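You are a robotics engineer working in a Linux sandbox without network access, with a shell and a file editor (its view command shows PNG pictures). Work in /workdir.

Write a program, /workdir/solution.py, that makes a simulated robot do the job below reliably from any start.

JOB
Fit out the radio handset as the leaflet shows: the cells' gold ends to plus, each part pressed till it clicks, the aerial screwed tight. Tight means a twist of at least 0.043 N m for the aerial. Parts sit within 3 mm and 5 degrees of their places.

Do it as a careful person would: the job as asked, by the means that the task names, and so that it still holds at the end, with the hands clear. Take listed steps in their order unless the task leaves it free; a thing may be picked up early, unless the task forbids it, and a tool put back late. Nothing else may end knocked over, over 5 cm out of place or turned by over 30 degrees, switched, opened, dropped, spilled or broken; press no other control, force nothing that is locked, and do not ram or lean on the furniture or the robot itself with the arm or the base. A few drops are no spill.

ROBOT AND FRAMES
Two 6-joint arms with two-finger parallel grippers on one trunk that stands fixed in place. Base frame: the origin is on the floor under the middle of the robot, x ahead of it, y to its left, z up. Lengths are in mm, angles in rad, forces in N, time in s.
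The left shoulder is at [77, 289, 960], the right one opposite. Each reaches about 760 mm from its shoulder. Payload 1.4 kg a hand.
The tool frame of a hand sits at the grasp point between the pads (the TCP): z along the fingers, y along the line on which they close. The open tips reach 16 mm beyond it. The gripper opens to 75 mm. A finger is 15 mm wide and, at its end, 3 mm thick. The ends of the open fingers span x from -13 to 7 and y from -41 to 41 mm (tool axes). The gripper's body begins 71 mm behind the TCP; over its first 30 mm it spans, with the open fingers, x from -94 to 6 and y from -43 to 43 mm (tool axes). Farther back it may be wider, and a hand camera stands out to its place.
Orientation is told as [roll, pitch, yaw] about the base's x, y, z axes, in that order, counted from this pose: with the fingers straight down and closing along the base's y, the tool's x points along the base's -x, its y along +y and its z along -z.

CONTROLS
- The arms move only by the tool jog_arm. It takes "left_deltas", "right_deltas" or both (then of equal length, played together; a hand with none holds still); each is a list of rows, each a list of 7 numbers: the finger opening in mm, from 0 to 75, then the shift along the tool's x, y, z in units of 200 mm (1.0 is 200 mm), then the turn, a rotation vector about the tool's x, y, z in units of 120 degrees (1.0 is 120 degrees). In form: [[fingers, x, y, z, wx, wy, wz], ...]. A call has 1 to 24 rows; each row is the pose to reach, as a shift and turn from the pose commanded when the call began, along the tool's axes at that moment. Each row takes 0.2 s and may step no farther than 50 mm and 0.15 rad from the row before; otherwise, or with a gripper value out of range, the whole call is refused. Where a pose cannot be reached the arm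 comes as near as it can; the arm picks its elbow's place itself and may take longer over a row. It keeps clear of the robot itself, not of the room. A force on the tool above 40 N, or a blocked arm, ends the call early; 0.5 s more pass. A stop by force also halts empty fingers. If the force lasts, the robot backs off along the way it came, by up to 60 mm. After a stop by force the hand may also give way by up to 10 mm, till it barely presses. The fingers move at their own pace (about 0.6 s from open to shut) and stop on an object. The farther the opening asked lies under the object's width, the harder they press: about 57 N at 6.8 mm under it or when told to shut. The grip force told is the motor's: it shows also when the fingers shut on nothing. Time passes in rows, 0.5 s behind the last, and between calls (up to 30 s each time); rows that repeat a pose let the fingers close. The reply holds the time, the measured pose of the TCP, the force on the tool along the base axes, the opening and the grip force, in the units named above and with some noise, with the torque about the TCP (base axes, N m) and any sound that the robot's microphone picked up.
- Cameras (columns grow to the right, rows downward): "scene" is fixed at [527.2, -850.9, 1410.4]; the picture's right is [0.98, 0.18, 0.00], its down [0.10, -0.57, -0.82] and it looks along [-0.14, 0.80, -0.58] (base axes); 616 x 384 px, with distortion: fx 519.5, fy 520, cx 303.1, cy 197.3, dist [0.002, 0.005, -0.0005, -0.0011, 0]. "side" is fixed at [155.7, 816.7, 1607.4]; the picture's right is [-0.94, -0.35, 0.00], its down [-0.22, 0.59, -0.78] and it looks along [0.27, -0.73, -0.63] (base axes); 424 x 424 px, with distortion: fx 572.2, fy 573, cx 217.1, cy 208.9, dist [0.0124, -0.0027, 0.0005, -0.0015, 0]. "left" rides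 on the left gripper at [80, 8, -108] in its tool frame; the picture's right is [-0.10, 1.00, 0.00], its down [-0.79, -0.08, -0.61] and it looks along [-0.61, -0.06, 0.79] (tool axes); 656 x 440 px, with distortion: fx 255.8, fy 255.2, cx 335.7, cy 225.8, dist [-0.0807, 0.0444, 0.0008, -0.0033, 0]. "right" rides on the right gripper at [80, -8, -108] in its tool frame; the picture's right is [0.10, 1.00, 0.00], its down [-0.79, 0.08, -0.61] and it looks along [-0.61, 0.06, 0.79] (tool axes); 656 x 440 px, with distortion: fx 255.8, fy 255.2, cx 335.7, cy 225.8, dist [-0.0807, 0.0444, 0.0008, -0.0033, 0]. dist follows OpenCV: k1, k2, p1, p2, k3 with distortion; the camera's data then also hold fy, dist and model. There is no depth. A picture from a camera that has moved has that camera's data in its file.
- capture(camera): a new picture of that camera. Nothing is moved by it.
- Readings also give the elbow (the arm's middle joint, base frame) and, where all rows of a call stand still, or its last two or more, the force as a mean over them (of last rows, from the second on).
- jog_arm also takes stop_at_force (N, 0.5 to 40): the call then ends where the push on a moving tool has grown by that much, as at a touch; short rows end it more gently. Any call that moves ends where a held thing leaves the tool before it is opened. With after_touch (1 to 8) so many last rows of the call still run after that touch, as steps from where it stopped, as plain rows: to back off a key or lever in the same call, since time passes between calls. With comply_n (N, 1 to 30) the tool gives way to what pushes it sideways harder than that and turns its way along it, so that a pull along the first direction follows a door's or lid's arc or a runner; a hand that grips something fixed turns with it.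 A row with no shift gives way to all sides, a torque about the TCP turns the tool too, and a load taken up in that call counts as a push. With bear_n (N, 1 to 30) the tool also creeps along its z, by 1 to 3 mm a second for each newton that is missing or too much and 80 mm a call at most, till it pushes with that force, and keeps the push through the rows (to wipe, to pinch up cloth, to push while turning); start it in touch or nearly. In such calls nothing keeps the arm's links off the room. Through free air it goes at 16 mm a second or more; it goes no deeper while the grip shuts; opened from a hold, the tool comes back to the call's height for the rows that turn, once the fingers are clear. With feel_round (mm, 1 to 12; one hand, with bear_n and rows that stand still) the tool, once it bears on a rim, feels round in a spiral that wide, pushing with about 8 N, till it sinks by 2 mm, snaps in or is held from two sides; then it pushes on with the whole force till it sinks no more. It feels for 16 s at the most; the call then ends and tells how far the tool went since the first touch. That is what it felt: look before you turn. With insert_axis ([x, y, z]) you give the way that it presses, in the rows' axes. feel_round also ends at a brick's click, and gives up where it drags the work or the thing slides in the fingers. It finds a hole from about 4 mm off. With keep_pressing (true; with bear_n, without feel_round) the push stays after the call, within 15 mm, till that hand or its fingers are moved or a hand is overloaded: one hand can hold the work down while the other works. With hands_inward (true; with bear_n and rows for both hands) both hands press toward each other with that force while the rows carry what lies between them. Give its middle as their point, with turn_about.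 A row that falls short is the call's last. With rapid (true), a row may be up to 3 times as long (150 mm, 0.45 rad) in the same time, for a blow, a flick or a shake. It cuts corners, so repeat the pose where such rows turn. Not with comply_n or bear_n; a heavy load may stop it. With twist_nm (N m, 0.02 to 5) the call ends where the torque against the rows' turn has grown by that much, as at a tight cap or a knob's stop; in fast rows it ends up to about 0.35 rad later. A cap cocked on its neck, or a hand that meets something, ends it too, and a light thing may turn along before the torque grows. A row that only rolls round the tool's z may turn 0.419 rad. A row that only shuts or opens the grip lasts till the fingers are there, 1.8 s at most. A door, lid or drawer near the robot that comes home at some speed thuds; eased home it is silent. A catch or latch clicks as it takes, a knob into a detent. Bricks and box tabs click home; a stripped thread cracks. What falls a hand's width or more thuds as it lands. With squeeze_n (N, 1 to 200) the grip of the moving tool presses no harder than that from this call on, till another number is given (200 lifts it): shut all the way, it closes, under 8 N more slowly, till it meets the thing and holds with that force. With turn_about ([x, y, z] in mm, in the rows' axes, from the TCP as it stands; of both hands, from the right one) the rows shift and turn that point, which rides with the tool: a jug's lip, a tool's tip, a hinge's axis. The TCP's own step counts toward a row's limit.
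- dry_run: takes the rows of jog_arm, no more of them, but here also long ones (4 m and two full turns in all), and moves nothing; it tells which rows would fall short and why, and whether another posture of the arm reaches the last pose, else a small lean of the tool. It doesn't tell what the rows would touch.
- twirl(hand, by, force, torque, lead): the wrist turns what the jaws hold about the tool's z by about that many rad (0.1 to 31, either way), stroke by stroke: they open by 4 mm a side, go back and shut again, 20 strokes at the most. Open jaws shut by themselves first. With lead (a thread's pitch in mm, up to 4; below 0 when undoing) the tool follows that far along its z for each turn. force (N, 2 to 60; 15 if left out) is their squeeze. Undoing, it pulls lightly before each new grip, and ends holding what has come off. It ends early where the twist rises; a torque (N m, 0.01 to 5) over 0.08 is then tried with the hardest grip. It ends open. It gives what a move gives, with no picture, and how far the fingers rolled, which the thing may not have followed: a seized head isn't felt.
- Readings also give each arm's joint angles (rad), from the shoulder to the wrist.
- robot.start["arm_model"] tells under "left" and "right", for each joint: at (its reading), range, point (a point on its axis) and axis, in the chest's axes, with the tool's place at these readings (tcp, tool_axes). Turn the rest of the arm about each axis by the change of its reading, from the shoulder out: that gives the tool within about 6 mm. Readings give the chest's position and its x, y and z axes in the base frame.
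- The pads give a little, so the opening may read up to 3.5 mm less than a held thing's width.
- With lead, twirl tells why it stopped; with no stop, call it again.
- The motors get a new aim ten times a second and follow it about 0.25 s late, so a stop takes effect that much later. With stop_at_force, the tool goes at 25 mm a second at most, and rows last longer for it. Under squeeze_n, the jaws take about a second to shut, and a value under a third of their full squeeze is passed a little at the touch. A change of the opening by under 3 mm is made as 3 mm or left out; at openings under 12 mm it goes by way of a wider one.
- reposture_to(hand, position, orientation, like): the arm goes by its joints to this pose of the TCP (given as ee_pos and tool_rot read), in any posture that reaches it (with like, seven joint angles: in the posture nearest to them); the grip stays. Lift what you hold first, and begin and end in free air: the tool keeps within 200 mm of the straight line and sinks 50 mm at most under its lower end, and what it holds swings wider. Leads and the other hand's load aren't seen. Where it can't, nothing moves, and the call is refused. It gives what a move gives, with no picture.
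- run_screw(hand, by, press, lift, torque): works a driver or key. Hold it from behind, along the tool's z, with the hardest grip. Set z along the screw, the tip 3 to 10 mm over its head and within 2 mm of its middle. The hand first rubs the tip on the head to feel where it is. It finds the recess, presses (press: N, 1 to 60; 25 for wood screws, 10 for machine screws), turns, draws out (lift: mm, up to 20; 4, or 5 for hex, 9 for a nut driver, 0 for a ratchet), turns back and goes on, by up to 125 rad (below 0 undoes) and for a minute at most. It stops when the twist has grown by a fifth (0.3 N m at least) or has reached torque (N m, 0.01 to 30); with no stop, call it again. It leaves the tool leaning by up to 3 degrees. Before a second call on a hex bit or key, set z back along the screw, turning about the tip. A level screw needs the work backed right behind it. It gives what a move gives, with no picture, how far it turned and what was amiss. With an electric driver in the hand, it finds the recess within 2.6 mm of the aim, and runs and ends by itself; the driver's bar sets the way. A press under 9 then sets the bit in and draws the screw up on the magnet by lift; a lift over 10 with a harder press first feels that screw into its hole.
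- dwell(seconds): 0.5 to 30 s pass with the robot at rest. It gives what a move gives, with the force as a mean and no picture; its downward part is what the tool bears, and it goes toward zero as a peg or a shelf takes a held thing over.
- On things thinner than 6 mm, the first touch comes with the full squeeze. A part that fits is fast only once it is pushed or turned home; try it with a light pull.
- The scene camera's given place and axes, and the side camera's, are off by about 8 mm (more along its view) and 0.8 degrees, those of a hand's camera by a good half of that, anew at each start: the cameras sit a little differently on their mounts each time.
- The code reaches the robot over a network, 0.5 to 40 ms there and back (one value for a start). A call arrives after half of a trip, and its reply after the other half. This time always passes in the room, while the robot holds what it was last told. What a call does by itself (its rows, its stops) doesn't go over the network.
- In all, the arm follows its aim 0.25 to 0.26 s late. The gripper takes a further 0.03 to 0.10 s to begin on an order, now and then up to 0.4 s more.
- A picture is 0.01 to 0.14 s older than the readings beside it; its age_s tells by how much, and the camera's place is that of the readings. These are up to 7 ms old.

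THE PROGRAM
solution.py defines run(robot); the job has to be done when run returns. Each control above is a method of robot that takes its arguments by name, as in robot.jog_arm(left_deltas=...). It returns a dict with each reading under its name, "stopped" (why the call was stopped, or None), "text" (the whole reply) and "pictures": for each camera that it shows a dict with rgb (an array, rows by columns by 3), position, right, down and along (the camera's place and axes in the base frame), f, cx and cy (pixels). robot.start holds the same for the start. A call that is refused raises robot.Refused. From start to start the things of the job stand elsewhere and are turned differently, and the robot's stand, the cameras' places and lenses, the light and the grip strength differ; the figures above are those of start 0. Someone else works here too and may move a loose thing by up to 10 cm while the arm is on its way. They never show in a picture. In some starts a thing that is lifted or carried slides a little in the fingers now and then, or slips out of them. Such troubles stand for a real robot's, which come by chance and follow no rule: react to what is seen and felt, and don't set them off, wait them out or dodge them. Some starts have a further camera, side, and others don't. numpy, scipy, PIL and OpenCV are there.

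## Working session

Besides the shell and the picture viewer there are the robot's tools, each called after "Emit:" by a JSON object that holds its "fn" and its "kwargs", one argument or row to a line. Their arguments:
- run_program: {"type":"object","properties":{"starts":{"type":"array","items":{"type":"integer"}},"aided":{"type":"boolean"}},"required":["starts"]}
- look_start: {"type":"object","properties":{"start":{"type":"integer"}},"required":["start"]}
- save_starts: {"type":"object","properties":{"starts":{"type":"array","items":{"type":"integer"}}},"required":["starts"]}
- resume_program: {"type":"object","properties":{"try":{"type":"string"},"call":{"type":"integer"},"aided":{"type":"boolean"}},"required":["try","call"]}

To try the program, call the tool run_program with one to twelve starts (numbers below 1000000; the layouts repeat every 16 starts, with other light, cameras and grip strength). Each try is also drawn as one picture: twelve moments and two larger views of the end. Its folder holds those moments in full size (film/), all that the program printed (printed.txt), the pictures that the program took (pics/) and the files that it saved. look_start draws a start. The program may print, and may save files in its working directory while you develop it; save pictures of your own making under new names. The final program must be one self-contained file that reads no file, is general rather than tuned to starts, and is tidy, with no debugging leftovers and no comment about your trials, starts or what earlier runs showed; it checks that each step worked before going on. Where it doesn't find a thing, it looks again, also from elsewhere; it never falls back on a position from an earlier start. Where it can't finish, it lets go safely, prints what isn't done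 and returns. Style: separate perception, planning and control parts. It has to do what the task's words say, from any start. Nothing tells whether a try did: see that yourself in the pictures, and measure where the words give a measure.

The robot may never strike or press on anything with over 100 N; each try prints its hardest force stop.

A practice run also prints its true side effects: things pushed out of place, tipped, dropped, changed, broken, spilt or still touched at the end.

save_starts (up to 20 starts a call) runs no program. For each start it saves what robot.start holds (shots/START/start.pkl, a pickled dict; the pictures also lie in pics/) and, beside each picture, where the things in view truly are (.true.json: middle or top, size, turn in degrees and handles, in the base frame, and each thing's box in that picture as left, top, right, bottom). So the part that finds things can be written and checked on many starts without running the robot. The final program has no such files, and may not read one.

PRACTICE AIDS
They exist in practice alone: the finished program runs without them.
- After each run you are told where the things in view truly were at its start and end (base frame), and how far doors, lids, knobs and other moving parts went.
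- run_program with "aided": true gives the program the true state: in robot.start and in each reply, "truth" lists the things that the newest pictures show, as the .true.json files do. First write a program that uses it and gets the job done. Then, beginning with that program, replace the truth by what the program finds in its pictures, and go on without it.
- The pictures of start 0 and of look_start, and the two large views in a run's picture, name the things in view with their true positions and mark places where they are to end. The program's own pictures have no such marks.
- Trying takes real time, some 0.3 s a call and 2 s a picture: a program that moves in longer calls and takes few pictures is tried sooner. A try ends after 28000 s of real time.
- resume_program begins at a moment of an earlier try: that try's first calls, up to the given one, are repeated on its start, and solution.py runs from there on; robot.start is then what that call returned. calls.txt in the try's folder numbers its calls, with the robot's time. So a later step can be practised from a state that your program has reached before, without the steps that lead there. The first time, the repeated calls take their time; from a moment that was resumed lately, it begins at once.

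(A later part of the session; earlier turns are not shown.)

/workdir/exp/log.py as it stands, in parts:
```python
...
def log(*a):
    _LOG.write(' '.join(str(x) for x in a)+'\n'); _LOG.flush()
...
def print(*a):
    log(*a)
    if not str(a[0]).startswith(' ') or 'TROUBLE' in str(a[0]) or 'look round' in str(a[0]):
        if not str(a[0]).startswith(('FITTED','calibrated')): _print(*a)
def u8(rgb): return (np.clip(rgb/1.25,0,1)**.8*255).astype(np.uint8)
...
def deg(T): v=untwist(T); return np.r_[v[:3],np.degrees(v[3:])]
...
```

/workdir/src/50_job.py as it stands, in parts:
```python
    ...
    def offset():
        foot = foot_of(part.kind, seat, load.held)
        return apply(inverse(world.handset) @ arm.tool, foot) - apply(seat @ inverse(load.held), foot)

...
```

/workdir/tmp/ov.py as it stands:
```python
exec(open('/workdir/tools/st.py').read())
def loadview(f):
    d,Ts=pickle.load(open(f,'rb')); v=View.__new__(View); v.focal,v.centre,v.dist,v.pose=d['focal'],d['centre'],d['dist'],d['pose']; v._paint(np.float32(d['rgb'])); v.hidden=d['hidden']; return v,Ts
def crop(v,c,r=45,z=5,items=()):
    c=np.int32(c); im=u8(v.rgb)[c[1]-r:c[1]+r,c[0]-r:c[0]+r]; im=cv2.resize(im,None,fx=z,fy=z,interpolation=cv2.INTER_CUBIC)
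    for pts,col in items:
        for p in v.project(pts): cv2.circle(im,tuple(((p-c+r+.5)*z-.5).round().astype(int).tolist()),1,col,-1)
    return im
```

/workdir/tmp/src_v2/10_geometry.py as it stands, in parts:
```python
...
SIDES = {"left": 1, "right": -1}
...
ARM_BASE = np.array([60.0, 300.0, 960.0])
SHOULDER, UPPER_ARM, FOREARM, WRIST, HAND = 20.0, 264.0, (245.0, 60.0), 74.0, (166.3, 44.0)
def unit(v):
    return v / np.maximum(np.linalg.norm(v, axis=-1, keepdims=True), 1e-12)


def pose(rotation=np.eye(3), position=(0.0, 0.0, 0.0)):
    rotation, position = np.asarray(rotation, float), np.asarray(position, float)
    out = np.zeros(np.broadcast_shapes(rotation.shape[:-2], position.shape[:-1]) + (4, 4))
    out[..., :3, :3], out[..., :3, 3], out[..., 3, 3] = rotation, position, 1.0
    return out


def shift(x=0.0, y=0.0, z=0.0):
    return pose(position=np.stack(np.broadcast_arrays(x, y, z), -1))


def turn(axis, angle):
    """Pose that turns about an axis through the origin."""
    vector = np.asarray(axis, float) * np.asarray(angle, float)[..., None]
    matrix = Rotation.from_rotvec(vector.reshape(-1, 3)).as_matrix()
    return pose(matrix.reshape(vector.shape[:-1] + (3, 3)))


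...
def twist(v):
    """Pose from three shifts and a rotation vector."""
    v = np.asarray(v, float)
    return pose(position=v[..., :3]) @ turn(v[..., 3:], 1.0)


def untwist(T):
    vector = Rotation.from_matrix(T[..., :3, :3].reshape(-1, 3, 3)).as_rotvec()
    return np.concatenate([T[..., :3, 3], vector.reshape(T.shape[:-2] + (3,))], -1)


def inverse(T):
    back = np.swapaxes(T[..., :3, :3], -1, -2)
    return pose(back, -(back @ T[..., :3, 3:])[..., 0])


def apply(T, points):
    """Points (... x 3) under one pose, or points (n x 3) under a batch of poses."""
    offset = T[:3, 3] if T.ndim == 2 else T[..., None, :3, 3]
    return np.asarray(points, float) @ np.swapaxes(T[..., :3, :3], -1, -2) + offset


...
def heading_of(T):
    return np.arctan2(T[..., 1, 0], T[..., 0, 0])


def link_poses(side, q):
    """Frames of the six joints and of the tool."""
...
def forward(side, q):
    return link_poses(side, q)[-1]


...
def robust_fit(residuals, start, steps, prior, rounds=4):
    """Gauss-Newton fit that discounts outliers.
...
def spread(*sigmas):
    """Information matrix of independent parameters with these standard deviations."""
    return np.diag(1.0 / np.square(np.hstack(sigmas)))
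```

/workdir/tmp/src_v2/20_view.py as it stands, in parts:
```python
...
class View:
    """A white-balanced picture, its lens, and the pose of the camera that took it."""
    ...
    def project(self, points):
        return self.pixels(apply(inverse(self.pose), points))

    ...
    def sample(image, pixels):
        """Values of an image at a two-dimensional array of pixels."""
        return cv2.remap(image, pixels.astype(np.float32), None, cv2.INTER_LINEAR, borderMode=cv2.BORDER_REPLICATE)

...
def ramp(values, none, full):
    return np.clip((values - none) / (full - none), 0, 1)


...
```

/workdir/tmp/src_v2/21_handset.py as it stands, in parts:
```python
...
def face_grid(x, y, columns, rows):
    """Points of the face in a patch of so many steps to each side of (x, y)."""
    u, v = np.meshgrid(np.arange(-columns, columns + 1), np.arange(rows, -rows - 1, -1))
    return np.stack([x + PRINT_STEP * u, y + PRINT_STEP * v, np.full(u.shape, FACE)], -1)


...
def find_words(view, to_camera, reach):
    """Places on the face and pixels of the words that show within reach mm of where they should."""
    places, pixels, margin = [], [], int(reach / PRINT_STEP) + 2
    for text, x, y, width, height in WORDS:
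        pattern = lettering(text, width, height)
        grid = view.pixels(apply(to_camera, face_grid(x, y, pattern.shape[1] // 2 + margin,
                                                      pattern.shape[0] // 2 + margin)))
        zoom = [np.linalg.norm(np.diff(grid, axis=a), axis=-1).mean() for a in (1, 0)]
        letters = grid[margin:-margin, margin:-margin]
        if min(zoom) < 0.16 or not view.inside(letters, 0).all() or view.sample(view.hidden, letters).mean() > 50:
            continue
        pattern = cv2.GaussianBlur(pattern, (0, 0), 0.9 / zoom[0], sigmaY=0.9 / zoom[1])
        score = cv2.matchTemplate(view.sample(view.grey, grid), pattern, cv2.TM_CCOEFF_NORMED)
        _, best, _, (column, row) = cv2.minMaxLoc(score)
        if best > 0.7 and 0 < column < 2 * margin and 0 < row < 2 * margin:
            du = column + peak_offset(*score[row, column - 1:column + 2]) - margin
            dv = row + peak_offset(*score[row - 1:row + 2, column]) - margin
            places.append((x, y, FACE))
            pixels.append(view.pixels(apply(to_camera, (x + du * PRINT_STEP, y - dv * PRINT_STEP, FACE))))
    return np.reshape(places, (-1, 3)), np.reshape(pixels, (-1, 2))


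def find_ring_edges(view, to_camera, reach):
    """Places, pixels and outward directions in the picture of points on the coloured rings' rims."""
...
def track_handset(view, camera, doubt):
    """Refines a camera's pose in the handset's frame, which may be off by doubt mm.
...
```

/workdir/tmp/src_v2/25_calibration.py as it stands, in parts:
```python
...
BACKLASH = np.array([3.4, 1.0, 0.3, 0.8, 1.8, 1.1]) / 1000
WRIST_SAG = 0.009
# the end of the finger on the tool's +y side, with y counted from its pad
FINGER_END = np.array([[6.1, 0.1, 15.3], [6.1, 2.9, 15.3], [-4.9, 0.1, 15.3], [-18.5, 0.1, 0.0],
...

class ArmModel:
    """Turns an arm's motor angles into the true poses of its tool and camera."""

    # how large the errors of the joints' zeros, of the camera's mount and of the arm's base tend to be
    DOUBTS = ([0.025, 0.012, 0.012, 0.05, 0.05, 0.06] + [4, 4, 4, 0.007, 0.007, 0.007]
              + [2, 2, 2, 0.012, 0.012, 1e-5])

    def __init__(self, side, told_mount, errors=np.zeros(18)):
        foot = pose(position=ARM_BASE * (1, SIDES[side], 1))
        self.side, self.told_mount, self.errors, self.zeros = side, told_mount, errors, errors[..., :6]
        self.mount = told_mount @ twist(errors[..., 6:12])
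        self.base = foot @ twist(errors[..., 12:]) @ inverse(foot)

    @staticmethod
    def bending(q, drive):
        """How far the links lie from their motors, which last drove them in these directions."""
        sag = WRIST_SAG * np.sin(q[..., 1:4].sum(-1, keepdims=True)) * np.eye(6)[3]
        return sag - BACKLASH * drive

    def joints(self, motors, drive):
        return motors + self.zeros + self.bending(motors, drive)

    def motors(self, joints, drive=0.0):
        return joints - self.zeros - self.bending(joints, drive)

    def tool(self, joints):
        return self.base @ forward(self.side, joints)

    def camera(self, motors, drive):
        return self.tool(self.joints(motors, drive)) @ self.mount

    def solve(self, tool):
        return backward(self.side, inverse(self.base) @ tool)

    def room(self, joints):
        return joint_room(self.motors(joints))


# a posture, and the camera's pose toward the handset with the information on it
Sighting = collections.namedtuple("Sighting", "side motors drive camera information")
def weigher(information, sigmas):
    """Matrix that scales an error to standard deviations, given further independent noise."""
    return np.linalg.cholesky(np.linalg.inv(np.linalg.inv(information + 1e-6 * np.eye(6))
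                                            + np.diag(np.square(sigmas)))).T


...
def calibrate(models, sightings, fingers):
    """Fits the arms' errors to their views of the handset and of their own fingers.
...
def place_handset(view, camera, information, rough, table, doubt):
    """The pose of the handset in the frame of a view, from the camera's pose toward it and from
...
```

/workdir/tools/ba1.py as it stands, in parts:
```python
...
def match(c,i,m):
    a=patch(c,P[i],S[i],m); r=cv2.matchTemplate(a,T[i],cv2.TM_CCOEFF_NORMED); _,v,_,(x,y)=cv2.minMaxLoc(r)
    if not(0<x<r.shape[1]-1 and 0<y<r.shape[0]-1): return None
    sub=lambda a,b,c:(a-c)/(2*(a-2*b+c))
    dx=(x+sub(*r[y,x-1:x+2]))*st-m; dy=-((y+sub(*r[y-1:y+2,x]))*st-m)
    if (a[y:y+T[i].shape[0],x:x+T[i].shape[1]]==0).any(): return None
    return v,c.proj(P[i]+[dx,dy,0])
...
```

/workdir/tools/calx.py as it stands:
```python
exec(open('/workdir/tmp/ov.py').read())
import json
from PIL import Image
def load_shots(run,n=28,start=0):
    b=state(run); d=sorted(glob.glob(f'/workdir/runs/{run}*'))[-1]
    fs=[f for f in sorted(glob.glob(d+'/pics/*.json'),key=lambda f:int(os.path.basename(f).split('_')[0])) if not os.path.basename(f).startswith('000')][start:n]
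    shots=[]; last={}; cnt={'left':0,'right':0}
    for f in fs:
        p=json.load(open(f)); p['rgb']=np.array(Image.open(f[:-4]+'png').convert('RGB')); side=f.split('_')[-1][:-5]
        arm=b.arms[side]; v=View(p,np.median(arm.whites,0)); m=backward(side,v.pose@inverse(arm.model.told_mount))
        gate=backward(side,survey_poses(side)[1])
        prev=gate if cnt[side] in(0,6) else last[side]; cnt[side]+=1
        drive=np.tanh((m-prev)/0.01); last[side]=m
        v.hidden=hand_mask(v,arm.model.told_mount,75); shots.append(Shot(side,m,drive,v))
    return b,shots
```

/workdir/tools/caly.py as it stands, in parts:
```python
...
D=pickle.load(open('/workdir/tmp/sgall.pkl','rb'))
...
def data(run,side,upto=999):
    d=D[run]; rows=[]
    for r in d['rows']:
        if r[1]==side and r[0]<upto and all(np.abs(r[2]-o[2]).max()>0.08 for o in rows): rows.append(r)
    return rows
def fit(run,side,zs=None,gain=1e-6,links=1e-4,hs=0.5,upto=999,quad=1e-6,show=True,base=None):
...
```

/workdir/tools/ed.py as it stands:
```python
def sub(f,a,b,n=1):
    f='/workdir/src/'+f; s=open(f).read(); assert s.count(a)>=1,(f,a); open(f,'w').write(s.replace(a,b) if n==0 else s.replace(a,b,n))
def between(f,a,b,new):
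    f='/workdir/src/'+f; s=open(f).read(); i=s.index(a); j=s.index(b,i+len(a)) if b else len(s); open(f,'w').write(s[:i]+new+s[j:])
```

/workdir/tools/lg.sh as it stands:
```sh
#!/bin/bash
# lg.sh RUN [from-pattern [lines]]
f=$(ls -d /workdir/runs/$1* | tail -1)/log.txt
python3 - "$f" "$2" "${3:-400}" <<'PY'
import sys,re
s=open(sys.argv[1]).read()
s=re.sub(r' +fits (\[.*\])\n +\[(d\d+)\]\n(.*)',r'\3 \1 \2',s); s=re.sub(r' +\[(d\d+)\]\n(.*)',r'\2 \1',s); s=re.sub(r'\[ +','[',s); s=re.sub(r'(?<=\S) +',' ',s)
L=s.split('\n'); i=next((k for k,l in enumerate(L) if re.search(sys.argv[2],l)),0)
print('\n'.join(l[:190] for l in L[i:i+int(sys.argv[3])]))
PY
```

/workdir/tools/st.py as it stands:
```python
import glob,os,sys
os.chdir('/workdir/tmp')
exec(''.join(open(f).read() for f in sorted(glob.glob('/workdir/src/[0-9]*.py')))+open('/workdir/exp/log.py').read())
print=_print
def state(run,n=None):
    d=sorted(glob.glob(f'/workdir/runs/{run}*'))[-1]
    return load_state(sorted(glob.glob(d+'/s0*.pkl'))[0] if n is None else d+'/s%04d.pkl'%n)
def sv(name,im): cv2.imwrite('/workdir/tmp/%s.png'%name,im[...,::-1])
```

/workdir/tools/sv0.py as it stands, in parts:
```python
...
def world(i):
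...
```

```bash
cd /workdir && cat > tmp/t8.py <<'EOF'
exec(open('/workdir/tools/calz.py').read())
B=[20,20,20,.012,.012]
for run in D:
  for side in SIDES: fit(run,side,base=B,zs=[.004,.012,.012,.05,.05,.06],upto=60 if run=='041_start0' else 999)
run,side='041_start14','left'; d=D[run]
x,_=fit(run,side,base=B,upto=28)
c,yaw=d['truth']; H0=pose(position=x[:3])@shift(c[0],c[1],740)@turn(Z,np.radians(yaw)+x[3])
mod=ArmModel(side,d['told'][side],x[4:22])
for i,s,m,dr,C,I in data(run,side):
    cam=mod.camera(m,dr); v=View.__new__(View); v.pose=cam
    H=place_handset(v,C,I,H0,H0[2,3],50)
    print(i,np.degrees(m).round().astype(int),cam[:3,3].round(),(H-H0)[:3,3],deg(inverse(H0)@H)[3:], 'sd',np.sqrt(np.diag(np.linalg.inv(I+1e-6*np.eye(6))))[:3])
EOF
time python3 tmp/t8.py
```

```text
0 l 14 z [ 0.00  0.36 -0.35 -2.63  0.84  0.65] b [-13.32  -1.00   1.65] [ 0.55 -0.44] cost 44+10
0 r 23 z [-0.01  0.34 -0.12 -1.74 -1.57  0.67] b [-5.28 -6.14  1.61] [-0.39 -0.30] cost 77+5
11 l 38 z [-0.12  0.16  0.10  1.23 -1.99 -3.40] b [ 7.57  3.26 -0.81] [ 0.63 -0.38] cost 135+8
11 r 16 z [-0.00  0.34  0.12  4.23 -0.55  0.42] b [19.72 -1.23  1.05] [-1.12 -0.21] cost 72+11
12 l 25 z [-0.00  0.20  0.46  3.91 -0.10  2.22] b [19.48  1.95 -1.11] [ 0.76 -0.38] cost 124+7
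12 r 15 z [-0.12  0.46 -0.26  1.11 -2.02 -2.42] b [ 6.64 -3.26 -0.37] [-0.58 -0.57] cost 42+10
13 l 39 z [ 0.03 -0.08  0.19  3.25  0.09  2.06] b [13.76  1.63 -3.68] [ 0.45 -0.22] cost 162+17
13 r 17 z [ 0.01  1.19 -0.25 -1.44  0.41 -1.88] b [-6.39  0.94  2.25] [-0.34 -0.98] cost 72+10
14 l 49 z [ 0.05  0.44 -0.06  4.92  2.16 -0.64] b [17.99 -5.53 -4.72] [ 0.27 -0.75] cost 394+8
14 r 40 z [-0.04  1.22 -0.10 -0.38 -1.19  3.54] b [-0.72 -5.47 -0.66] [-0.55 -1.42] cost 151+13
15 l 45 z [ 0.08  0.54 -0.39 -0.20 -0.18  1.76] b [-1.96  3.46  0.01] [ 0.43 -0.45] cost 205+5
15 r 21 z [-0.12  0.97 -0.31  1.96 -2.03  2.16] b [ 8.87 -6.72 -2.51] [-0.86 -1.28] cost 144+15
6 l 96 z [ 0.11 -0.12  0.51  2.31  0.54 -1.11] b [11.61 -1.84  0.32] [0.02 0.06] cost 428+7
6 r 86 z [-0.08  0.75 -0.12 -1.94 -0.79 -1.65] b [-6.49 -3.11  4.68] [-0.46 -0.53] cost 374+5
14 l 14 z [ 0.47  0.22  0.30  4.80  2.21 -0.60] b [20.50 -3.69 -5.31] [ 0.14 -0.76] cost 67+8
6 [ 21  -2 103  46 102  18] [ 279.00  202.00 1054.00] [ 0.10  0.74 -0.45] [-0.00  0.12 -0.06] sd [0.90 1.75 1.10]
7 [22 14 90 63 95 21] [ 288.00  182.00 1062.00] [ 0.56 -0.17 -0.20] [0.04 0.02 0.02] sd [1.40 2.14 1.63]
8 [27 13 94 74 90 27] [ 241.00  162.00 1077.00] [-1.67  0.70 -0.35] [ 0.10  0.08 -0.08] sd [10.45 10.28  8.51]
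9 [46 27 74 75 93 34] [ 235.00   53.00 1067.00] [-1.14  0.39 -0.57] [-0.05  0.17  0.22] sd [2.88 2.65 0.91]
10 [40 29 69 67 98 28] [ 291.00   65.00 1056.00] [-0.18 -0.29 -0.12] [-0.14 -0.16  0.03] sd [2.30 2.45 0.74]
11 [ 38  15  88  48 104  23] [ 294.00   98.00 1040.00] [ 0.67 -0.12  0.58] [ 0.04 -0.18 -0.11] sd [1.56 1.95 0.78]
12 [  58   18   97   55  111 -107] [ 399.00   23.00 1078.00] [ 0.11 -0.27 -0.28] [-0.15  0.14  0.07] sd [3.02 2.63 1.55]
13 [ 11  34  76  73  48 -67] [436.00 276.00 965.00] [-1.35  0.10  0.23] [-0.25  0.02 -0.12] sd [1.30 1.63 0.83]
14 [ 37  13 103  43  82 -44] [ 358.00  193.00 1005.00] [0.16 0.14 0.43] [-0.13  0.04  0.10] sd [1.32 1.55 0.77]
15 [ 49  10 109  34 110   3] [257.00 130.00 988.00] [0.28 0.32 0.23] [0.11 0.10 0.06] sd [1.50 2.04 0.79]
16 [15 40 66 79 82 43] [ 372.00  131.00 1041.00] [ 0.58 -1.41  0.24] [ 0.01 -0.04 -0.06] sd [1.10 1.34 1.38]
17 [30 28 87 40 87 53] [343.00  35.00 989.00] [ 0.64 -0.79  1.55] [ 0.02 -0.20  0.01] sd [1.42 1.04 0.51]
18 [ 54  23  91  70 132  69] [218.00  36.00 971.00] [-0.67  0.28  0.22] [ 0.01 -0.05 -0.04] sd [0.96 1.22 0.76]
19 [ 36  36  67  77 100  92] [ 343.00  -36.00 1015.00] [-0.06  0.09 -0.77] [0.13 0.20 0.07] sd [1.26 1.50 0.81]
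37 [ 22  -2 103  41  99  19] [ 289.00  188.00 1054.00] [ 1.62  2.16 -0.14] [0.08 0.09 0.05] sd [1.31 1.95 1.46]
41 [41 29 69 62 95 28] [ 293.00   49.00 1052.00] [ 1.69  1.23 -0.43] [0.07 0.03 0.16] sd [2.37 2.16 0.66]
50 [ 38  56  51  61  82 -40] [457.00  95.00 942.00] [ 4.67 -7.96  1.17] [ 0.07 -0.05 -0.81] sd [1.82 1.25 0.52]
51 [ 38  56  42  72  82 -40] [455.00  97.00 984.00] [ 7.62 -9.63  1.19] [ 0.06 -0.23 -0.88] sd [1.36 1.05 0.29]
65 [ 43  57  50  67  87 -36] [428.00  81.00 950.00] [ 3.85 -8.31  0.80] [-0.04 -0.04 -0.72] sd [1.43 0.82 0.47]
72 [48 27 74 70 91 35] [ 233.00   36.00 1061.00] [-2.58 -1.80 -0.49] [-0.12 -0.01  0.03] sd [3.21 2.70 0.70]
83 [ 21  -4 105  41  99   5] [ 286.00  225.00 1056.00] [ 0.64  1.71 -0.18] [-0.02 -0.01  0.11] sd [1.14 1.99 1.09]
84 [19 13 91 58 92 20] [ 303.00  186.00 1054.00] [ 0.02 -0.17 -0.29] [-0.03 -0.07  0.26] sd [1.27 2.01 1.42]
85 [32 10 97 69 87 32] [ 223.00  138.00 1071.00] [-2.97 -2.34 -0.04] [ 0.05 -0.06  0.03] sd [3.38 4.76 2.50]
86 [49 21 83 67 91 46] [ 206.00   26.00 1057.00] [-1.76 -2.18 -0.80] [0.04 0.03 0.13] sd [3.15 2.55 0.95]
87 [43 24 77 60 96 17] [ 283.00   80.00 1050.00] [ 0.10  0.85 -0.49] [-0.04 -0.00  0.15] sd [2.13 2.41 0.57]
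88 [ 43  12  91  44 102  24] [ 274.00   79.00 1036.00] [0.74 0.89 0.96] [-0.05 -0.31  0.21] sd [1.75 1.82 0.68]
103 [  57   17  102   47  113 -106] [ 397.00   30.00 1071.00] [-1.60 -2.00 -0.14] [-0.05  0.19 -0.23] sd [2.88 2.62 1.40]
104 [ 16  30  79  74  48 -68] [423.00 251.00 978.00] [-2.37  1.03  0.04] [-0.39  0.07  0.16] sd [1.20 1.40 0.77]
105 [ 50  48  48  77  98 -30] [ 373.00   60.00 1047.00] [ 1.32 -5.78  0.69] [-0.10 -0.20 -0.30] sd [2.26 2.17 0.68]
106 [ 25  10 113  12  79 -27] [385.00 213.00 956.00] [-0.52 -0.25  1.20] [-0.05 -0.20  0.01] sd [1.04 1.04 0.40]
107 [ 6 50 58 79 55 29] [ 414.00  184.00 1041.00] [ 2.76 -5.33  1.35] [-0.15 -0.54 -0.13] sd [1.64 1.73 1.27]
108 [35 34 68 50 74 47] [ 335.00   -1.00 1044.00] [-1.33 -3.77  1.97] [ 0.04 -0.10 -0.04] sd [2.03 1.74 0.87]
109 [ 45  46  54  72 117  57] [317.00 -28.00 979.00] [ 0.68 -4.46 -0.09] [ 0.18  0.03 -0.16] sd [1.34 0.91 0.48]
110 [ 16  23  94  56  63 108] [ 427.00   58.00 1071.00] [ 0.69 -0.63  1.80] [-0.05 -0.20  0.29] sd [2.69 2.29 1.58]
116 [ 32  32  97  20  61 -40] [430.00 136.00 887.00] [-1.60 -2.97  1.62] [-0.17 -0.35 -0.17] sd [0.72 0.61 0.40]
117 [ 32  36  99  14  60 -40] [433.00 134.00 856.00] [-2.16 -1.83 -0.75] [-0.15  0.05 -0.46] sd [0.39 0.32 0.26]
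122 [ 38  43  71  48  79 -29] [413.00 107.00 946.00] [-1.70 -3.11 -0.30] [-0.28 -0.21 -0.29] sd [1.02 0.77 0.30]
123 [ 38  45  76  41  79 -31] [417.00 106.00 906.00] [-1.53 -2.04 -0.56] [-0.09 -0.10 -0.15] sd [0.90 0.53 0.21]
125 [ 13  33 105  24  85 -10] [365.00 257.00 882.00] [1.41 1.10 1.13] [ 0.09 -0.03  0.08] sd [3.95 3.12 2.23]
129 [30 51 60 54 96 39] [396.00  43.00 933.00] [ 2.43 -6.10  0.45] [ 0.28  0.02 -0.44] sd [0.55 0.62 0.31]
130 [29 54 61 49 96 40] [404.00  40.00 902.00] [ 3.82 -3.92  0.49] [ 0.15 -0.11 -0.08] sd [0.38 0.40 0.21]
134 [32 46 69 55 88  3] [376.00 112.00 951.00] [ 0.42 -2.42  1.64] [ 0.09 -0.03 -0.07] sd [1.58 2.63 0.60]
135 [31 46 74 48 87  3] [377.00 118.00 926.00] [ 0.48  0.21 -0.20] [-0.01 -0.16  0.37] sd [1.24 2.02 0.53]
137 [15 43 88 48 81 69] [403.00  87.00 923.00] [-0.80 -0.82 -0.21] [-0.10 -0.01  0.00] sd [0.64 1.79 0.63]
138 [15 47 89 41 81 68] [400.00  89.00 884.00] [-1.73 -0.97 -0.73] [-0.23 -0.06 -0.23] sd [0.88 1.19 0.84]
140 [  49   62   40   72   94 -100] [524.00 -30.00 976.00] [  5.97 -11.40   0.92] [ 0.20  0.13 -1.13] sd [0.89 1.51 0.59]
141 [ 34  57  51  62  80 105] [ 440.00 -107.00  969.00] [ 6.20 -7.27  0.96] [ 0.19 -0.18 -0.26] sd [4.49 7.18 1.00]
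163 [ 37  46  59  53 110  53] [380.00 -18.00 958.00] [ 1.14 -4.90  0.12] [ 0.15 -0.17 -0.15] sd [1.73 1.48 1.18]
164 [ 37  50  70  38 110  53] [385.00 -19.00 881.00] [-0.58 -1.41 -0.79] [ 0.30 -0.14  0.12] sd [0.48 0.36 0.20]
real	0m1.442s
user	0m1.950s
sys	0m0.040s
```

```bash
cd /workdir && cat > tools/calw.py <<'EOF'
exec(open('/workdir/tools/caly.py').read())
SIG=[.004,.012,.012,.05,.05,.06]+[4,4,4,.007,.007,.007]+[15,8,4,.012,.012,1e-5]
def fit3(run,side,camf,hs=0.5,upto=999,show=True,extra=(),sig0=SIG):
    if run=='041_start0': upto=min(upto,60)
    d=D[run]; rows=data(run,side,upto); c,yaw=d['truth']; Ht=shift(c[0],c[1],740)@turn(Z,np.radians(yaw))
    W=np.array([weigher(r[5],[0.3 if r[0]<28 else 1.0]*3+[0.001 if r[0]<28 else .003]*3) for r in rows]); M=np.array([r[2] for r in rows]); Dr=np.array([r[3] for r in rows]); C=np.array([r[4] for r in rows])
    def res(xs):
        xs=xs[:,None]; m=ArmModel(side,d['told'][side],xs[...,4:22]); H=pose(position=xs[...,:3])@Ht@turn(Z,xs[...,3])
        e=W@untwist(inverse(H@C)@camf(m,M,Dr,xs[...,22:]))[...,None]
        tool,inf=d['fingers'][side]; f=untwist(pose(position=-tool[:3, 3]) @ inverse(pose(tool[:3, :3]) @ m.mount))@weigher(inf,[0.15]*3+[0.003]*3).T
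        return np.hstack([e.reshape(len(xs),-1),f.reshape(len(xs),-1)])
    sig=np.array([hs]*3+[0.01 if hs<1 else 0.2]+sig0+list(extra))
    x,I,e=robust_fit(res,0*sig,1e-4*sig,spread(sig),12)
    cost=(4*np.log1p(e**2/4)).sum(),((x/sig)**2).sum(); sd=np.sqrt(np.diag(np.linalg.inv(I+spread(sig))))
    if show: print(run[9:],side[0],len(rows),'z',np.degrees(x[4:10]),'b',x[16:19],np.degrees(x[19:21]),x[22:],sd[22:],*(['H',x[:3]] if hs>1 else []),'cost %.0f+%.0f'%cost)
    return x,cost
def total(camf,**k):
    return np.sum([fit3(run,side,camf,show=False,**k)[1] for run in D for side in SIDES],0).round()
EOF
cat > tmp/t9.py <<'EOF'
exec(open('/workdir/tools/calw.py').read())
def measure(kind,side,M):
    F=link_poses(side,M); sh=F[1][...,:3,3]
    if kind=='q2': return -np.degrees(M[:,2])
    return np.linalg.norm(F[{'knuckle':3,'wrist':4,'tcp':6}[kind]][...,:3,3]-sh,axis=-1)
def fade(kind,a,b,radial=False):
    def camf(m,M,Dr,ex):
        f=ramp(measure(kind,m.side,M),a,b)[:,None]; s=m.errors[...,12:15]
        if radial:
            F=link_poses(m.side,M); u=unit((F[3]-F[1])[...,:3,3]); s=(s*u).sum(-1,keepdims=True)*u
        return pose(position=-f*s)@m.camera(M,Dr)
    return camf
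print('none',total(lambda m,M,Dr,ex:m.camera(M,Dr)))
for rad in (False,True):
  for kind,As,Bs in [('q2',(-90,-80,-70,-60),(-30,-15,0)),('knuckle',(400,430,460),(515,540)),('wrist',(420,450,480),(560,600)),('tcp',(450,500,550),(650,750))]:
    print(rad,kind,[(a,b,int(total(fade(kind,a,b,rad)).sum())) for a in As for b in Bs],flush=True)
EOF
time python3 tmp/t9.py
```

```text
none [2425.00  138.00]
False q2 [(-90, -30, 3424), (-90, -15, 3211), (-90, 0, 3051), (-80, -30, 3131), (-80, -15, 2932), (-80, 0, 2814), (-70, -30, 2790), (-70, -15, 2685), (-70, 0, 2635), (-60, -30, 2693), (-60, -15, 2627), (-60, 0, 2597)]
False knuckle [(400, 515, 3690), (400, 540, 3511), (430, 515, 3391), (430, 540, 3161), (460, 515, 2824), (460, 540, 2695)]
False wrist [(420, 560, 2909), (420, 600, 2772), (450, 560, 2675), (450, 600, 2618), (480, 560, 2588), (480, 600, 2577)]
False tcp [(450, 650, 2710), (450, 750, 2639), (500, 650, 2619), (500, 750, 2596), (550, 650, 2588), (550, 750, 2581)]
True q2 [(-90, -30, 3009), (-90, -15, 2889), (-90, 0, 2800), (-80, -30, 2837), (-80, -15, 2730), (-80, 0, 2664), (-70, -30, 2641), (-70, -15, 2585), (-70, 0, 2557), (-60, -30, 2596), (-60, -15, 2562), (-60, 0, 2550)]
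True knuckle [(400, 515, 3177), (400, 540, 3064), (430, 515, 2994), (430, 540, 2861), (460, 515, 2659), (460, 540, 2589)]
True wrist [(420, 560, 2736), (420, 600, 2650), (450, 560, 2590), (450, 600, 2555), (480, 560, 2561), (480, 600, 2556)]
True tcp [(450, 650, 2629), (450, 750, 2582), (500, 650, 2585), (500, 750, 2569), (550, 650, 2567), (550, 750, 2564)]
real	0m27.700s
user	0m27.805s
sys	0m0.041s
```

```bash
cd /workdir && cat > tmp/t10.py <<'EOF'
exec(open('/workdir/tools/calw.py').read())
K=np.array([30,40,50,60,70,85])
def camf(m,M,Dr,ex):
    F=link_poses(m.side,M); u=unit((F[3]-F[1])[...,:3,3])
    B=np.array([np.interp(np.degrees(M[:,2]),K,np.eye(6)[k]) for k in range(5)]).T
    return pose(position=(B*ex).sum(-1,keepdims=True)*u)@m.camera(M,Dr)
np.set_printoptions(precision=1)
for run in D:
  for side in SIDES: fit3(run,side,camf,extra=[10]*5)
EOF
time python3 tmp/t10.py
```

```text
0 l 14 z [ 0.0  0.6 -0.6 -2.5  0.8  0.7] b [-13.6  -0.5   1.2] [ 0.5 -0.5] [0.0 1.2 0.2 0.2 0.1] [10.0  0.8  1.2  1.5  0.6] cost 41+11
0 r 23 z [-0.0  0.4 -0.3 -1.6 -1.6  0.7] b [-5.6 -6.1  1.2] [-0.4 -0.3] [ 0.0  0.5  0.4 -0.3  0.2] [10.0  0.8  0.6  0.8  0.5] cost 76+6
11 l 38 z [-0.1  0.2  0.1  1.3 -2.0 -3.4] b [ 7.4  3.3 -0.9] [ 0.6 -0.4] [ 0.0 -0.5  0.8  0.2  0.3] [10.0  8.2  1.3  1.8  0.5] cost 135+8
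11 r 16 z [-0.0  0.5 -0.2  4.5 -0.6  0.5] b [19.1 -1.6  0.1] [-1.0 -0.3] [ 0.0  0.0 -1.5  0.9  1.2] [10.0 10.0  3.1  1.3  0.5] cost 64+12
12 l 25 z [-0.0  0.2  0.4  3.9 -0.1  2.2] b [19.3  2.0 -1.2] [ 0.8 -0.4] [ 0.0  0.0  0.0 -3.9  0.5] [10.0 10.0 10.0  6.5  0.6] cost 124+8
12 r 15 z [-0.1  0.5 -0.3  1.2 -2.0 -2.4] b [ 6.5 -3.3 -0.4] [-0.6 -0.6] [0.0 0.0 0.7 0.2 0.1] [10.0 10.0  9.8  0.9  0.5] cost 42+10
13 l 39 z [ 0.0 -0.1  0.2  3.2  0.1  2.1] b [13.7  1.6 -3.5] [ 0.5 -0.2] [ 0.0  0.0  0.0  0.9 -0.0] [10.0 10.0 10.0  2.9  0.6] cost 162+18
13 r 17 z [ 0.0  1.4 -0.5 -1.3  0.4 -1.9] b [-6.8  0.3  1.8] [-0.3 -1.1] [-1.1  4.1  0.6 -0.1  0.4] [5.9 4.6 1.0 0.7 0.5] cost 65+12
14 l 49 z [ 0.0  0.0  0.3  4.8  2.2 -0.7] b [19.0 -6.2 -4.3] [ 0.3 -0.6] [ -2.2 -12.8  -8.8  -3.9   0.6] [9.7 1.1 0.8 0.7 0.4] cost 293+12
14 r 40 z [-0.1  1.3 -0.2 -0.3 -1.2  3.6] b [-1.2 -5.6 -0.8] [-0.5 -1.5] [0.6 0.8 0.3 0.3 0.4] [2.5 0.9 0.8 0.5 0.4] cost 149+14
15 l 45 z [ 0.1  0.7 -0.5 -0.2 -0.2  1.8] b [-2.4  3.5 -0.1] [ 0.4 -0.5] [-2.0  2.0 -0.5  0.6  0.4] [9.3 1.7 0.8 0.6 0.4] cost 201+6
15 r 21 z [-0.2  1.3 -0.6  2.0 -2.0  2.2] b [ 7.8 -7.0 -2.2] [-0.8 -1.4] [0.0 2.4 0.3 1.9 0.5] [10.0  1.9  1.0  0.9  0.5] cost 137+18
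6 l 96 z [ 0.1 -0.2  0.6  2.3  0.5 -1.1] b [11.9 -1.8  0.4] [0.0 0.1] [ 0.0  0.6 -1.3 -1.0  0.3] [10.0  2.6  1.1  0.4  0.3] cost 421+7
6 r 86 z [-0.1  0.7 -0.1 -1.9 -0.8 -1.7] b [-6.4 -2.9  4.3] [-0.5 -0.5] [ 0.0  0.2 -0.5  0.2  0.1] [10.0  0.9  0.6  0.5  0.4] cost 373+7
real	0m1.023s
user	0m1.138s
sys	0m0.064s
```

```bash
cd /workdir && cp -r src tmp/src_v3 && cat > tmp/e.py <<'EOF'
exec(open('/workdir/tools/ed.py').read())
between('25_calibration.py','WRIST_SAG = 0.009','# the end of the finger','''WRIST_SAG = (0.009, 0.0)
''')
between('25_calibration.py','class ArmModel:','    def tool(self, joints)','''class ArmModel:
    """Turns an arm's motor angles into the true poses of its tool and camera."""

    # how large the errors of the joints' zeros, of the camera's mount and of the arm's base tend to be
    DOUBTS = ([0.006, 0.012, 0.012, 0.05, 0.05, 0.06] + [4, 4, 4, 0.007, 0.007, 0.007]
              + [2.5, 2, 2, 0.012, 0.012, 1e-5])

    def __init__(self, side, told_mount, errors=np.zeros(18)):
        self.side, self.told_mount, self.errors, self.zeros = side, told_mount, errors, errors[..., :6]
        self.mount = told_mount @ twist(errors[..., 6:12])
        # with the fingers straight down, the tool's place reads about right whatever the wrist's errors
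        down, foot = np.array([0, 0, 1, 1, 1, 0]) * np.pi / 2, pose(position=ARM_BASE * (1, SIDES[side], 1))
        self.offset = (forward(side, down) - forward(side, down + self.zeros * (0, 0, 0, 1, 1, 1)))[..., :3, 3]
        self.base = pose(position=self.offset) @ foot @ twist(errors[..., 12:]) @ inverse(foot)

    @staticmethod
    def bending(q, drive):
        """How far the links lie from their motors, which last drove them in these directions."""
        pitch, swing = q[..., 1:4].sum(-1, keepdims=True), q[..., 4:5]
        sag = WRIST_SAG[0] * np.sin(pitch) * np.eye(6)[3] - WRIST_SAG[1] * np.cos(pitch) * np.cos(swing) * np.eye(6)[4]
        return sag - BACKLASH * drive

    def shortened(self, q, share):
        """The posture drawn in by a share of the offset that the arm cannot make good near its full stretch."""
        length, straight = UPPER_ARM + np.hypot(*FOREARM), np.arctan2(FOREARM[1], FOREARM[0])
        span = length * np.cos((q[..., 2] - straight) / 2)
        beyond = self.offset[..., 0] * np.cos(q[..., 0]) - SIDES[self.side] * self.offset[..., 1] * np.sin(q[..., 0])
        span = span - share * np.maximum(beyond - STRETCH * (length + 7 - span), 0)
        bend = straight + 2 * np.arccos(np.minimum(span / length, 1)) - q[..., 2]
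        return q + bend[..., None] * (0, -0.49, 1, -0.51, 0, 0)

    def joints(self, motors, drive):
        return self.shortened(motors, 1.0) + self.zeros + self.bending(motors, drive)

    def motors(self, joints, drive=0.0):
        return self.shortened(joints - self.zeros - self.bending(joints, drive), -1 / (1 - STRETCH))

''')
sub('25_calibration.py','WRIST_SAG = (0.009, 0.0)\n','WRIST_SAG = (0.009, 0.0)\nSTRETCH = 0.31\n')
EOF
python3 tmp/e.py; cat > tmp/t11.py <<'EOF'
exec(open('/workdir/tools/caly.py').read())
np.set_printoptions(precision=1)
def cv(show=True):
  tot=[]
  for run,d in D.items():
    sg=[Sighting(*r[1:]) for r in d['rows'] if r[0]<28]
    m,H0,mis=calibrate({s:ArmModel(s,d['told'][s]) for s in SIDES},sg,d['fingers']); out=[]
    for side in SIDES:
        e=[]
        for i,s,q,dr,C,I in data(run,side,60 if run=='041_start0' else 999):
            v=View.__new__(View); v.pose=m[side].camera(q,dr)
            if i>=28 and v.pose[2,3]<960: e.append((place_handset(v,C,I,H0,H0[2,3],50)-H0)[:3,3])
        e=np.reshape(e,(-1,3)); n=np.linalg.norm(e,axis=1); out.append('%s n%d mean %s max %.1f'%(side[0],len(e),e.mean(0) if len(e) else '',n.max(initial=0))); tot+=list(n)
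    if show: print(run,'%.2f'%mis,H0[:3,3]-d['truth'][0]+(0,0,27),'%.1f'%(np.degrees(heading_of(H0))-d['truth'][1]),*out)
    tot.append(-mis)
  tot=np.array(tot); return 'mean err %.2f misfit %.3f'%(tot[tot>0].mean(),-tot[tot<0].mean())
print(cv())
for a in (0.009,0.013,0.017):
    for b in (0,0.007,0.012):
        WRIST_SAG=(a,b); print(a,b,cv(False))
EOF
time python3 tmp/t11.py
```

```text
041_start0 0.86 [ 0.3 -0.9 -0.8] -0.1 l n0 mean  max 0.0 r n9 mean [-0.5 -1.2 -0.1] max 3.2
041_start11 1.03 [-0.3 -0.5 -1.7] -0.4 l n21 mean [-0.2 -0.1  0.1] max 2.4 r n2 mean [-0.8  0.9  0.0] max 3.1
041_start12 0.95 [-0.3 -0.0 -0.9] 0.4 l n11 mean [ 0.3 -2.0 -0.0] max 3.2 r n2 mean [-0.5 -0.3 -0.0] max 1.2
041_start13 0.99 [-0.4  0.4  0.1] 0.1 l n23 mean [-0.2  0.1  0.0] max 2.7 r n3 mean [-1.8  1.0  0.2] max 3.9
041_start14 1.15 [-0.8 -0.4  0.3] 0.4 l n16 mean [-0.9 -1.5  0.0] max 3.8 r n10 mean [-0.8  0.3  0.5] max 2.8
041_start15 1.13 [ 0.1 -1.2 -0.2] 0.5 l n6 mean [-0.7  0.3  0.7] max 3.1 r n7 mean [-1.9  0.5  1.1] max 4.3
041_start6 1.05 [-0.7  1.1 -2.5] 0.4 l n10 mean [-0.1  0.2  0.4] max 2.5 r n3 mean [-0.6  0.6  0.4] max 2.5
mean err 1.96 misfit 1.022
0.009 0 mean err 1.96 misfit 1.022
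0.009 0.007 mean err 1.97 misfit 0.931
0.009 0.012 mean err 2.02 misfit 1.014
0.013 0 mean err 2.00 misfit 1.037
0.013 0.007 mean err 1.95 misfit 0.899
0.013 0.012 mean err 2.00 misfit 1.003
0.017 0 mean err 2.11 misfit 1.080
0.017 0.007 mean err 1.99 misfit 1.008
0.017 0.012 mean err 2.00 misfit 1.029
real	0m6.029s
user	0m6.165s
sys	0m0.040s
```

```bash
cd /workdir && sed -i 's/^print(cv())//; s/for a in (0.009,0.013,0.017)/for a in (0.011,0.012,0.013)/; s/for b in (0,0.007,0.012)/for b in (0.005,0.0065,0.008)/' tmp/t11.py && python3 tmp/t11.py; sed -i 's/WRIST_SAG = (0.009, 0.0)/WRIST_SAG = (0.0115, 0.0065)/' src/25_calibration.py; tools/lg.sh 041_start15 | grep -v 'held False\|path\| trim \|fits' | cut -c1-170 | tail -50
```

```text
0.011 0.005 mean err 1.95 misfit 0.906
0.011 0.0065 mean err 1.95 misfit 0.912
0.011 0.008 mean err 1.96 misfit 0.901
0.012 0.005 mean err 1.95 misfit 0.921
0.012 0.0065 mean err 1.95 misfit 0.898
0.012 0.008 mean err 1.96 misfit 0.902
0.013 0.005 mean err 1.95 misfit 0.920
0.013 0.0065 mean err 1.95 misfit 0.904
0.013 0.008 mean err 1.96 misfit 0.912
  deliver red knob seat lean 31 [593.5 63.8 808.9]
    handset not seen
    handset not seen
    handset not seen
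  TROUBLE the handset is not where it was clock 676.1 d051
  @349 
  look round 2
  @363 
  deliver red knob seat lean 31 [593.5 63.7 808.9]
    handset not seen
    handset not seen
    handset not seen
  TROUBLE the handset is not where it was clock 706.9 d057
  @369 
  look round 3
  @383 
  deliver red knob seat lean 31 [593.5 63.7 808.8]
    handset not seen
    handset not seen
    handset not seen
  TROUBLE the handset is not where it was clock 740.4 d063
  @389 
  look round 4
  @403 
  deliver red knob seat lean 30 [593.7 63.6 808.4]
    handset not seen
    handset not seen
    handset not seen
  TROUBLE the handset is not where it was clock 774.4 d069
  @409 
  look round 5
  @423 
  deliver red knob seat lean 30 [593.6 63.7 808.6]
    handset not seen
    handset not seen
    handset not seen
  TROUBLE the handset is not where it was clock 808.1 d075
  @429 
  look round 6
  @443 
  deliver red knob seat lean 30 [593.6 63.7 808.6]
    handset not seen
    handset not seen
    handset not seen
  TROUBLE the handset is not where it was clock 841.6 d081
  @449 
  look round 7
Stopped: the handset is not where it was
Not fitted: red knob, blue knob, aerial
```

```bash
cd /workdir && ls runs/041*/*nohandset.jpg | tr '\n' ' '; python3 - <<'EOF'
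import cv2,glob,numpy as np
fs=sorted(glob.glob('/workdir/runs/041_start15/*nohandset.jpg'))[:5]+sorted(glob.glob('/workdir/runs/041_start14/*nohandset.jpg'))[:7]+sorted(glob.glob('/workdir/runs/041_start13/*nohandset.jpg'))[:4]
ims=[cv2.putText(cv2.resize(cv2.imread(f),(492,330),interpolation=cv2.INTER_AREA)[:230].copy(),f[-26:-14],(2,225),0,.5,(0,255,255),1) for f in fs]
while len(ims)%4: ims.append(0*ims[0])
cv2.imwrite('/workdir/tmp/a.png',np.vstack([np.hstack(ims[i:i+4]) for i in range(0,len(ims),4)]))
EOF
```

```text
runs/041_start11/d033_nohandset.jpg runs/041_start11/d036_nohandset.jpg runs/041_start13/d051_nohandset.jpg runs/041_start13/d053_nohandset.jpg runs/041_start13/d055_nohandset.jpg runs/041_start14/d011_nohandset.jpg runs/041_start14/d061_nohandset.jpg runs/041_start14/d063_nohandset.jpg runs/041_start14/d065_nohandset.jpg runs/041_start14/d067_nohandset.jpg runs/041_start14/d075_nohandset.jpg runs/041_start14/d077_nohandset.jpg runs/041_start14/d079_nohandset.jpg runs/041_start14/d082_nohandset.jpg runs/041_start15/d035_nohandset.jpg runs/041_start15/d037_nohandset.jpg runs/041_start15/d039_nohandset.jpg runs/041_start15/d041_nohandset.jpg runs/041_start15/d043_nohandset.jpg runs/041_start15/d045_nohandset.jpg runs/041_start15/d047_nohandset.jpg runs/041_start15/d049_nohandset.jpg runs/041_start15/d051_nohandset.jpg runs/041_start15/d053_nohandset.jpg runs/041_start15/d055_nohandset.jpg runs/041_start15/d057_nohandset.jpg runs/041_start15/d059_nohandset.jpg runs/041_start15/d061_nohandset.jpg runs/041_start15/d063_nohandset.jpg runs/041_start15/d065_nohandset.jpg runs/041_start15/d067_nohandset.jpg runs/041_start15/d069_nohandset.jpg runs/041_start15/d071_nohandset.jpg runs/041_start15/d073_nohandset.jpg runs/041_start15/d075_nohandset.jpg runs/041_start15/d077_nohandset.jpg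 runs/041_start15/d079_nohandset.jpg runs/041_start15/d081_nohandset.jpg 
```

View /workdir/tmp/a.png

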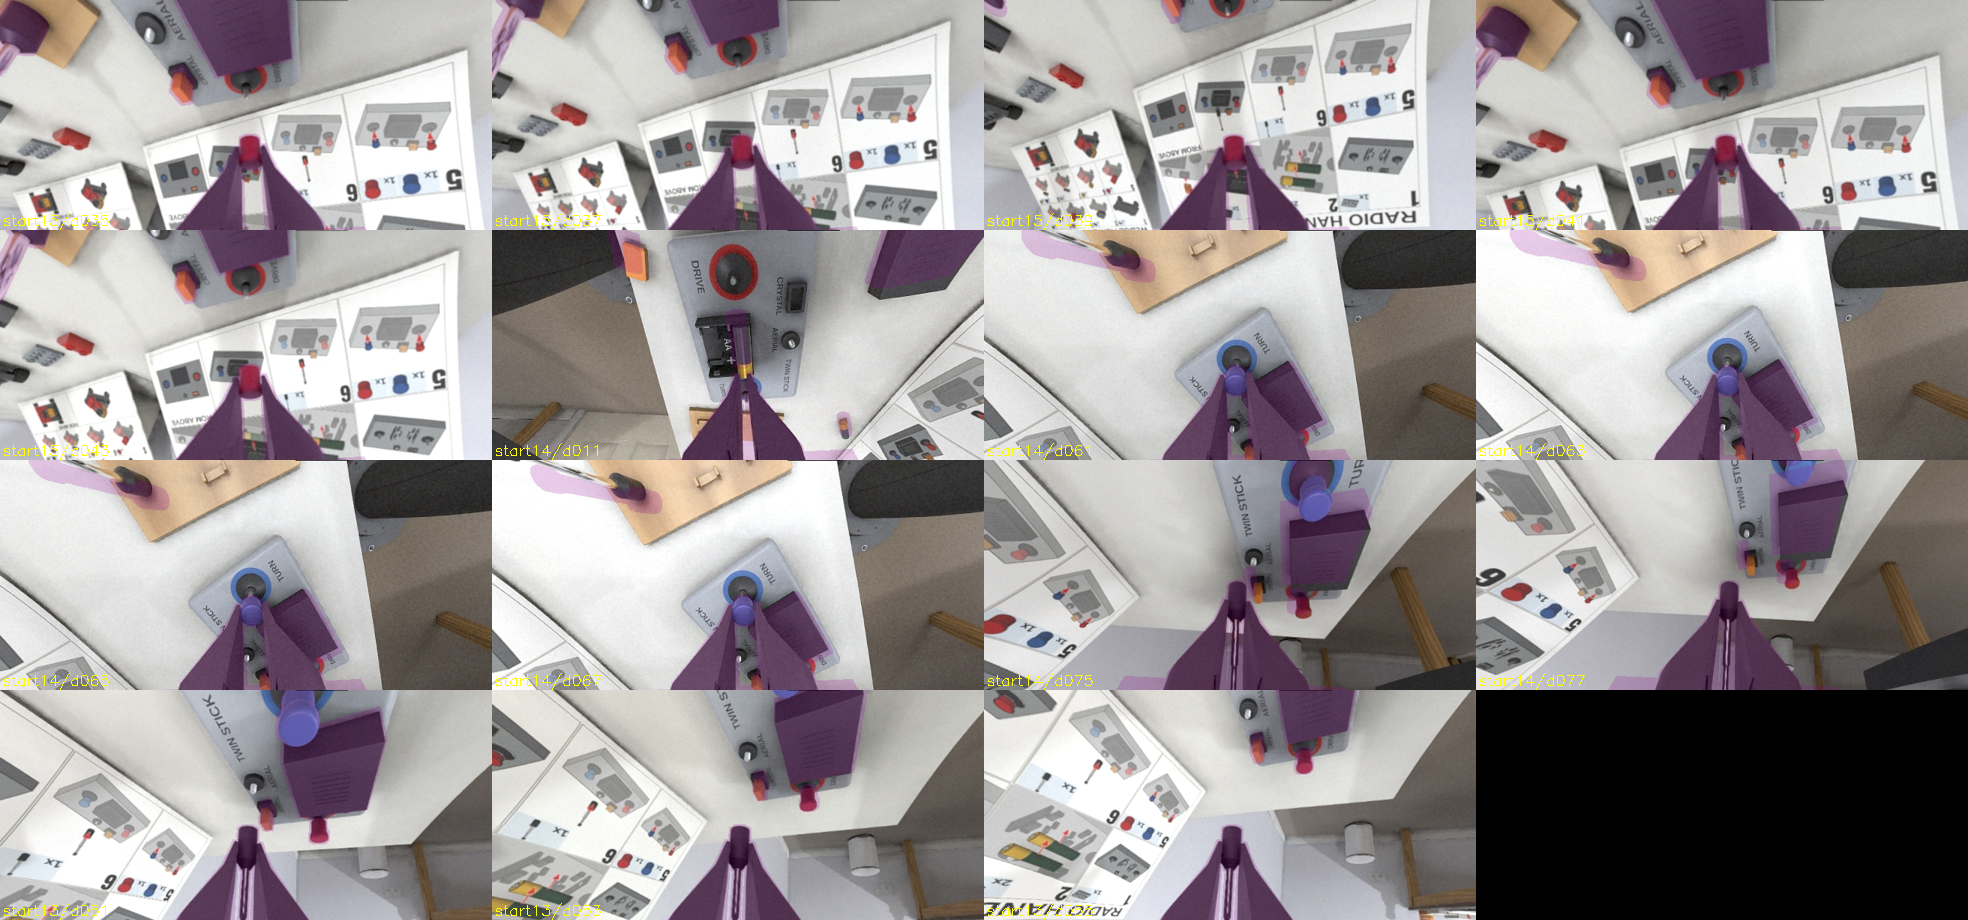

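```bash
cd /workdir && cat > tools/nh.py <<'EOF'
exec(open('/workdir/tmp/ov.py').read())
def cases(run,kind='nohandset'):
    d='/workdir/runs/'+run; at=None
    for l in open(d+'/log.txt'):
        if l.startswith('  @'): at=int(l.split()[0][1:])
        m=re.match(r' +\[(d\d+)\]',l)
        if m and os.path.exists(f'{d}/{m[1]}_{kind}.pkl'): yield m[1],loadview(f'{d}/{m[1]}_{kind}.pkl'),state(run,at)
EOF
cat > tmp/t12.py <<'EOF'
exec(open('/workdir/tools/nh.py').read())
src=open('/workdir/src/21_handset.py').read().replace("        if best > 0.7","        SC.append('%s %.2f z%.2f'%(text[:3],best,min(zoom)))\n        if best > 0.7"); exec(src)
for run in ('041_start11','041_start13','041_start14','041_start15'):
    for k,(n,(v,_),b) in enumerate(cases(run)):
        if run.endswith('15') and k>5: break
        tc=inverse(v.pose)@b.world.handset; SC=[]
        w,_=find_words(v,tc,6); r=find_ring_edges(v,tc,6)[0]; r2=find_ring_edges(v,tc,2)[0]; s=list(SC)
        print(run[4:],n,len(w),len(r),len(r2),s,track_handset(v,inverse(tc),6) is not None)
EOF
python3 tmp/t12.py
```

```text
start11 d033 0 21 21 ['CRY 0.60 z0.59', 'DRI 0.67 z0.49'] False
start11 d036 1 18 18 ['CRY 0.59 z0.62', 'AER 0.86 z0.88'] False
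start13 d051 2 8 7 ['CRY 0.59 z0.33', 'AER 0.76 z0.48', 'TWI 0.85 z0.69'] False
start13 d053 2 10 4 ['CRY 0.61 z0.36', 'AER 0.77 z0.52', 'TWI 0.85 z0.64'] False
start13 d055 0 11 9 ['CRY 0.67 z0.41'] False
start14 d011 0 17 5 ['CRY 0.31 z0.66', 'AER 0.41 z0.53', 'TWI 0.51 z0.42', 'STI 0.52 z0.36', 'DRI 0.36 z0.70', 'TUR 0.57 z0.35'] False
start14 d061 2 27 26 ['STI 0.83 z0.48', 'TUR 0.77 z0.57'] True
start14 d063 2 27 25 ['STI 0.83 z0.47', 'TUR 0.75 z0.57'] True
start14 d065 2 27 19 ['STI 0.83 z0.48', 'TUR 0.76 z0.58'] True
start14 d067 2 27 26 ['STI 0.84 z0.47', 'TUR 0.74 z0.57'] True
start14 d075 0 5 2 ['CRY 0.32 z0.35', 'AER 0.31 z0.50', 'TWI 0.48 z0.68'] False
start14 d077 0 2 1 ['CRY 0.32 z0.37', 'AER 0.32 z0.50', 'TWI 0.56 z0.60'] False
start14 d079 0 2 1 ['CRY 0.32 z0.37', 'AER 0.35 z0.49', 'DRI 0.27 z0.35'] False
start14 d082 2 44 44 ['TWI 0.78 z0.45', 'STI 0.87 z0.47'] True
start15 d035 0 18 18 ['CRY 0.61 z0.59'] False
start15 d037 0 20 20 ['CRY 0.57 z0.56', 'DRI 0.54 z0.53'] False
start15 d039 0 16 3 [] False
start15 d041 0 17 17 ['CRY 0.61 z0.59'] False
start15 d043 0 20 20 ['CRY 0.58 z0.57', 'DRI 0.57 z0.54'] False
start15 d045 0 15 15 [] False
```

```bash
cd /workdir && cat > tmp/t13.py <<'EOF'
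exec(open('/workdir/tools/nh.py').read())
ims=[]
for run,ns in (('041_start11',['d033']),('041_start13',['d051']),('041_start14',['d061','d075']),('041_start15',['d035','d037'])):
    for n,(v,_),b in cases(run):
        if n in ns:
            g=v.project(apply(b.world.handset,face_grid(0,0,235,160))); im=u8(v.sample(v.rgb,g)); h=v.sample(v.hidden,g)>0
            e=cv2.Canny(np.uint8(h)*255,50,100)>0; im[e]=(255,0,255); ims.append(cv2.resize(im,None,fx=1.35,fy=1.35))
sv('a',np.vstack([np.hstack(ims[:3]),np.hstack(ims[3:])]))
EOF
python3 tmp/t13.py
```

```text
(no output)
```

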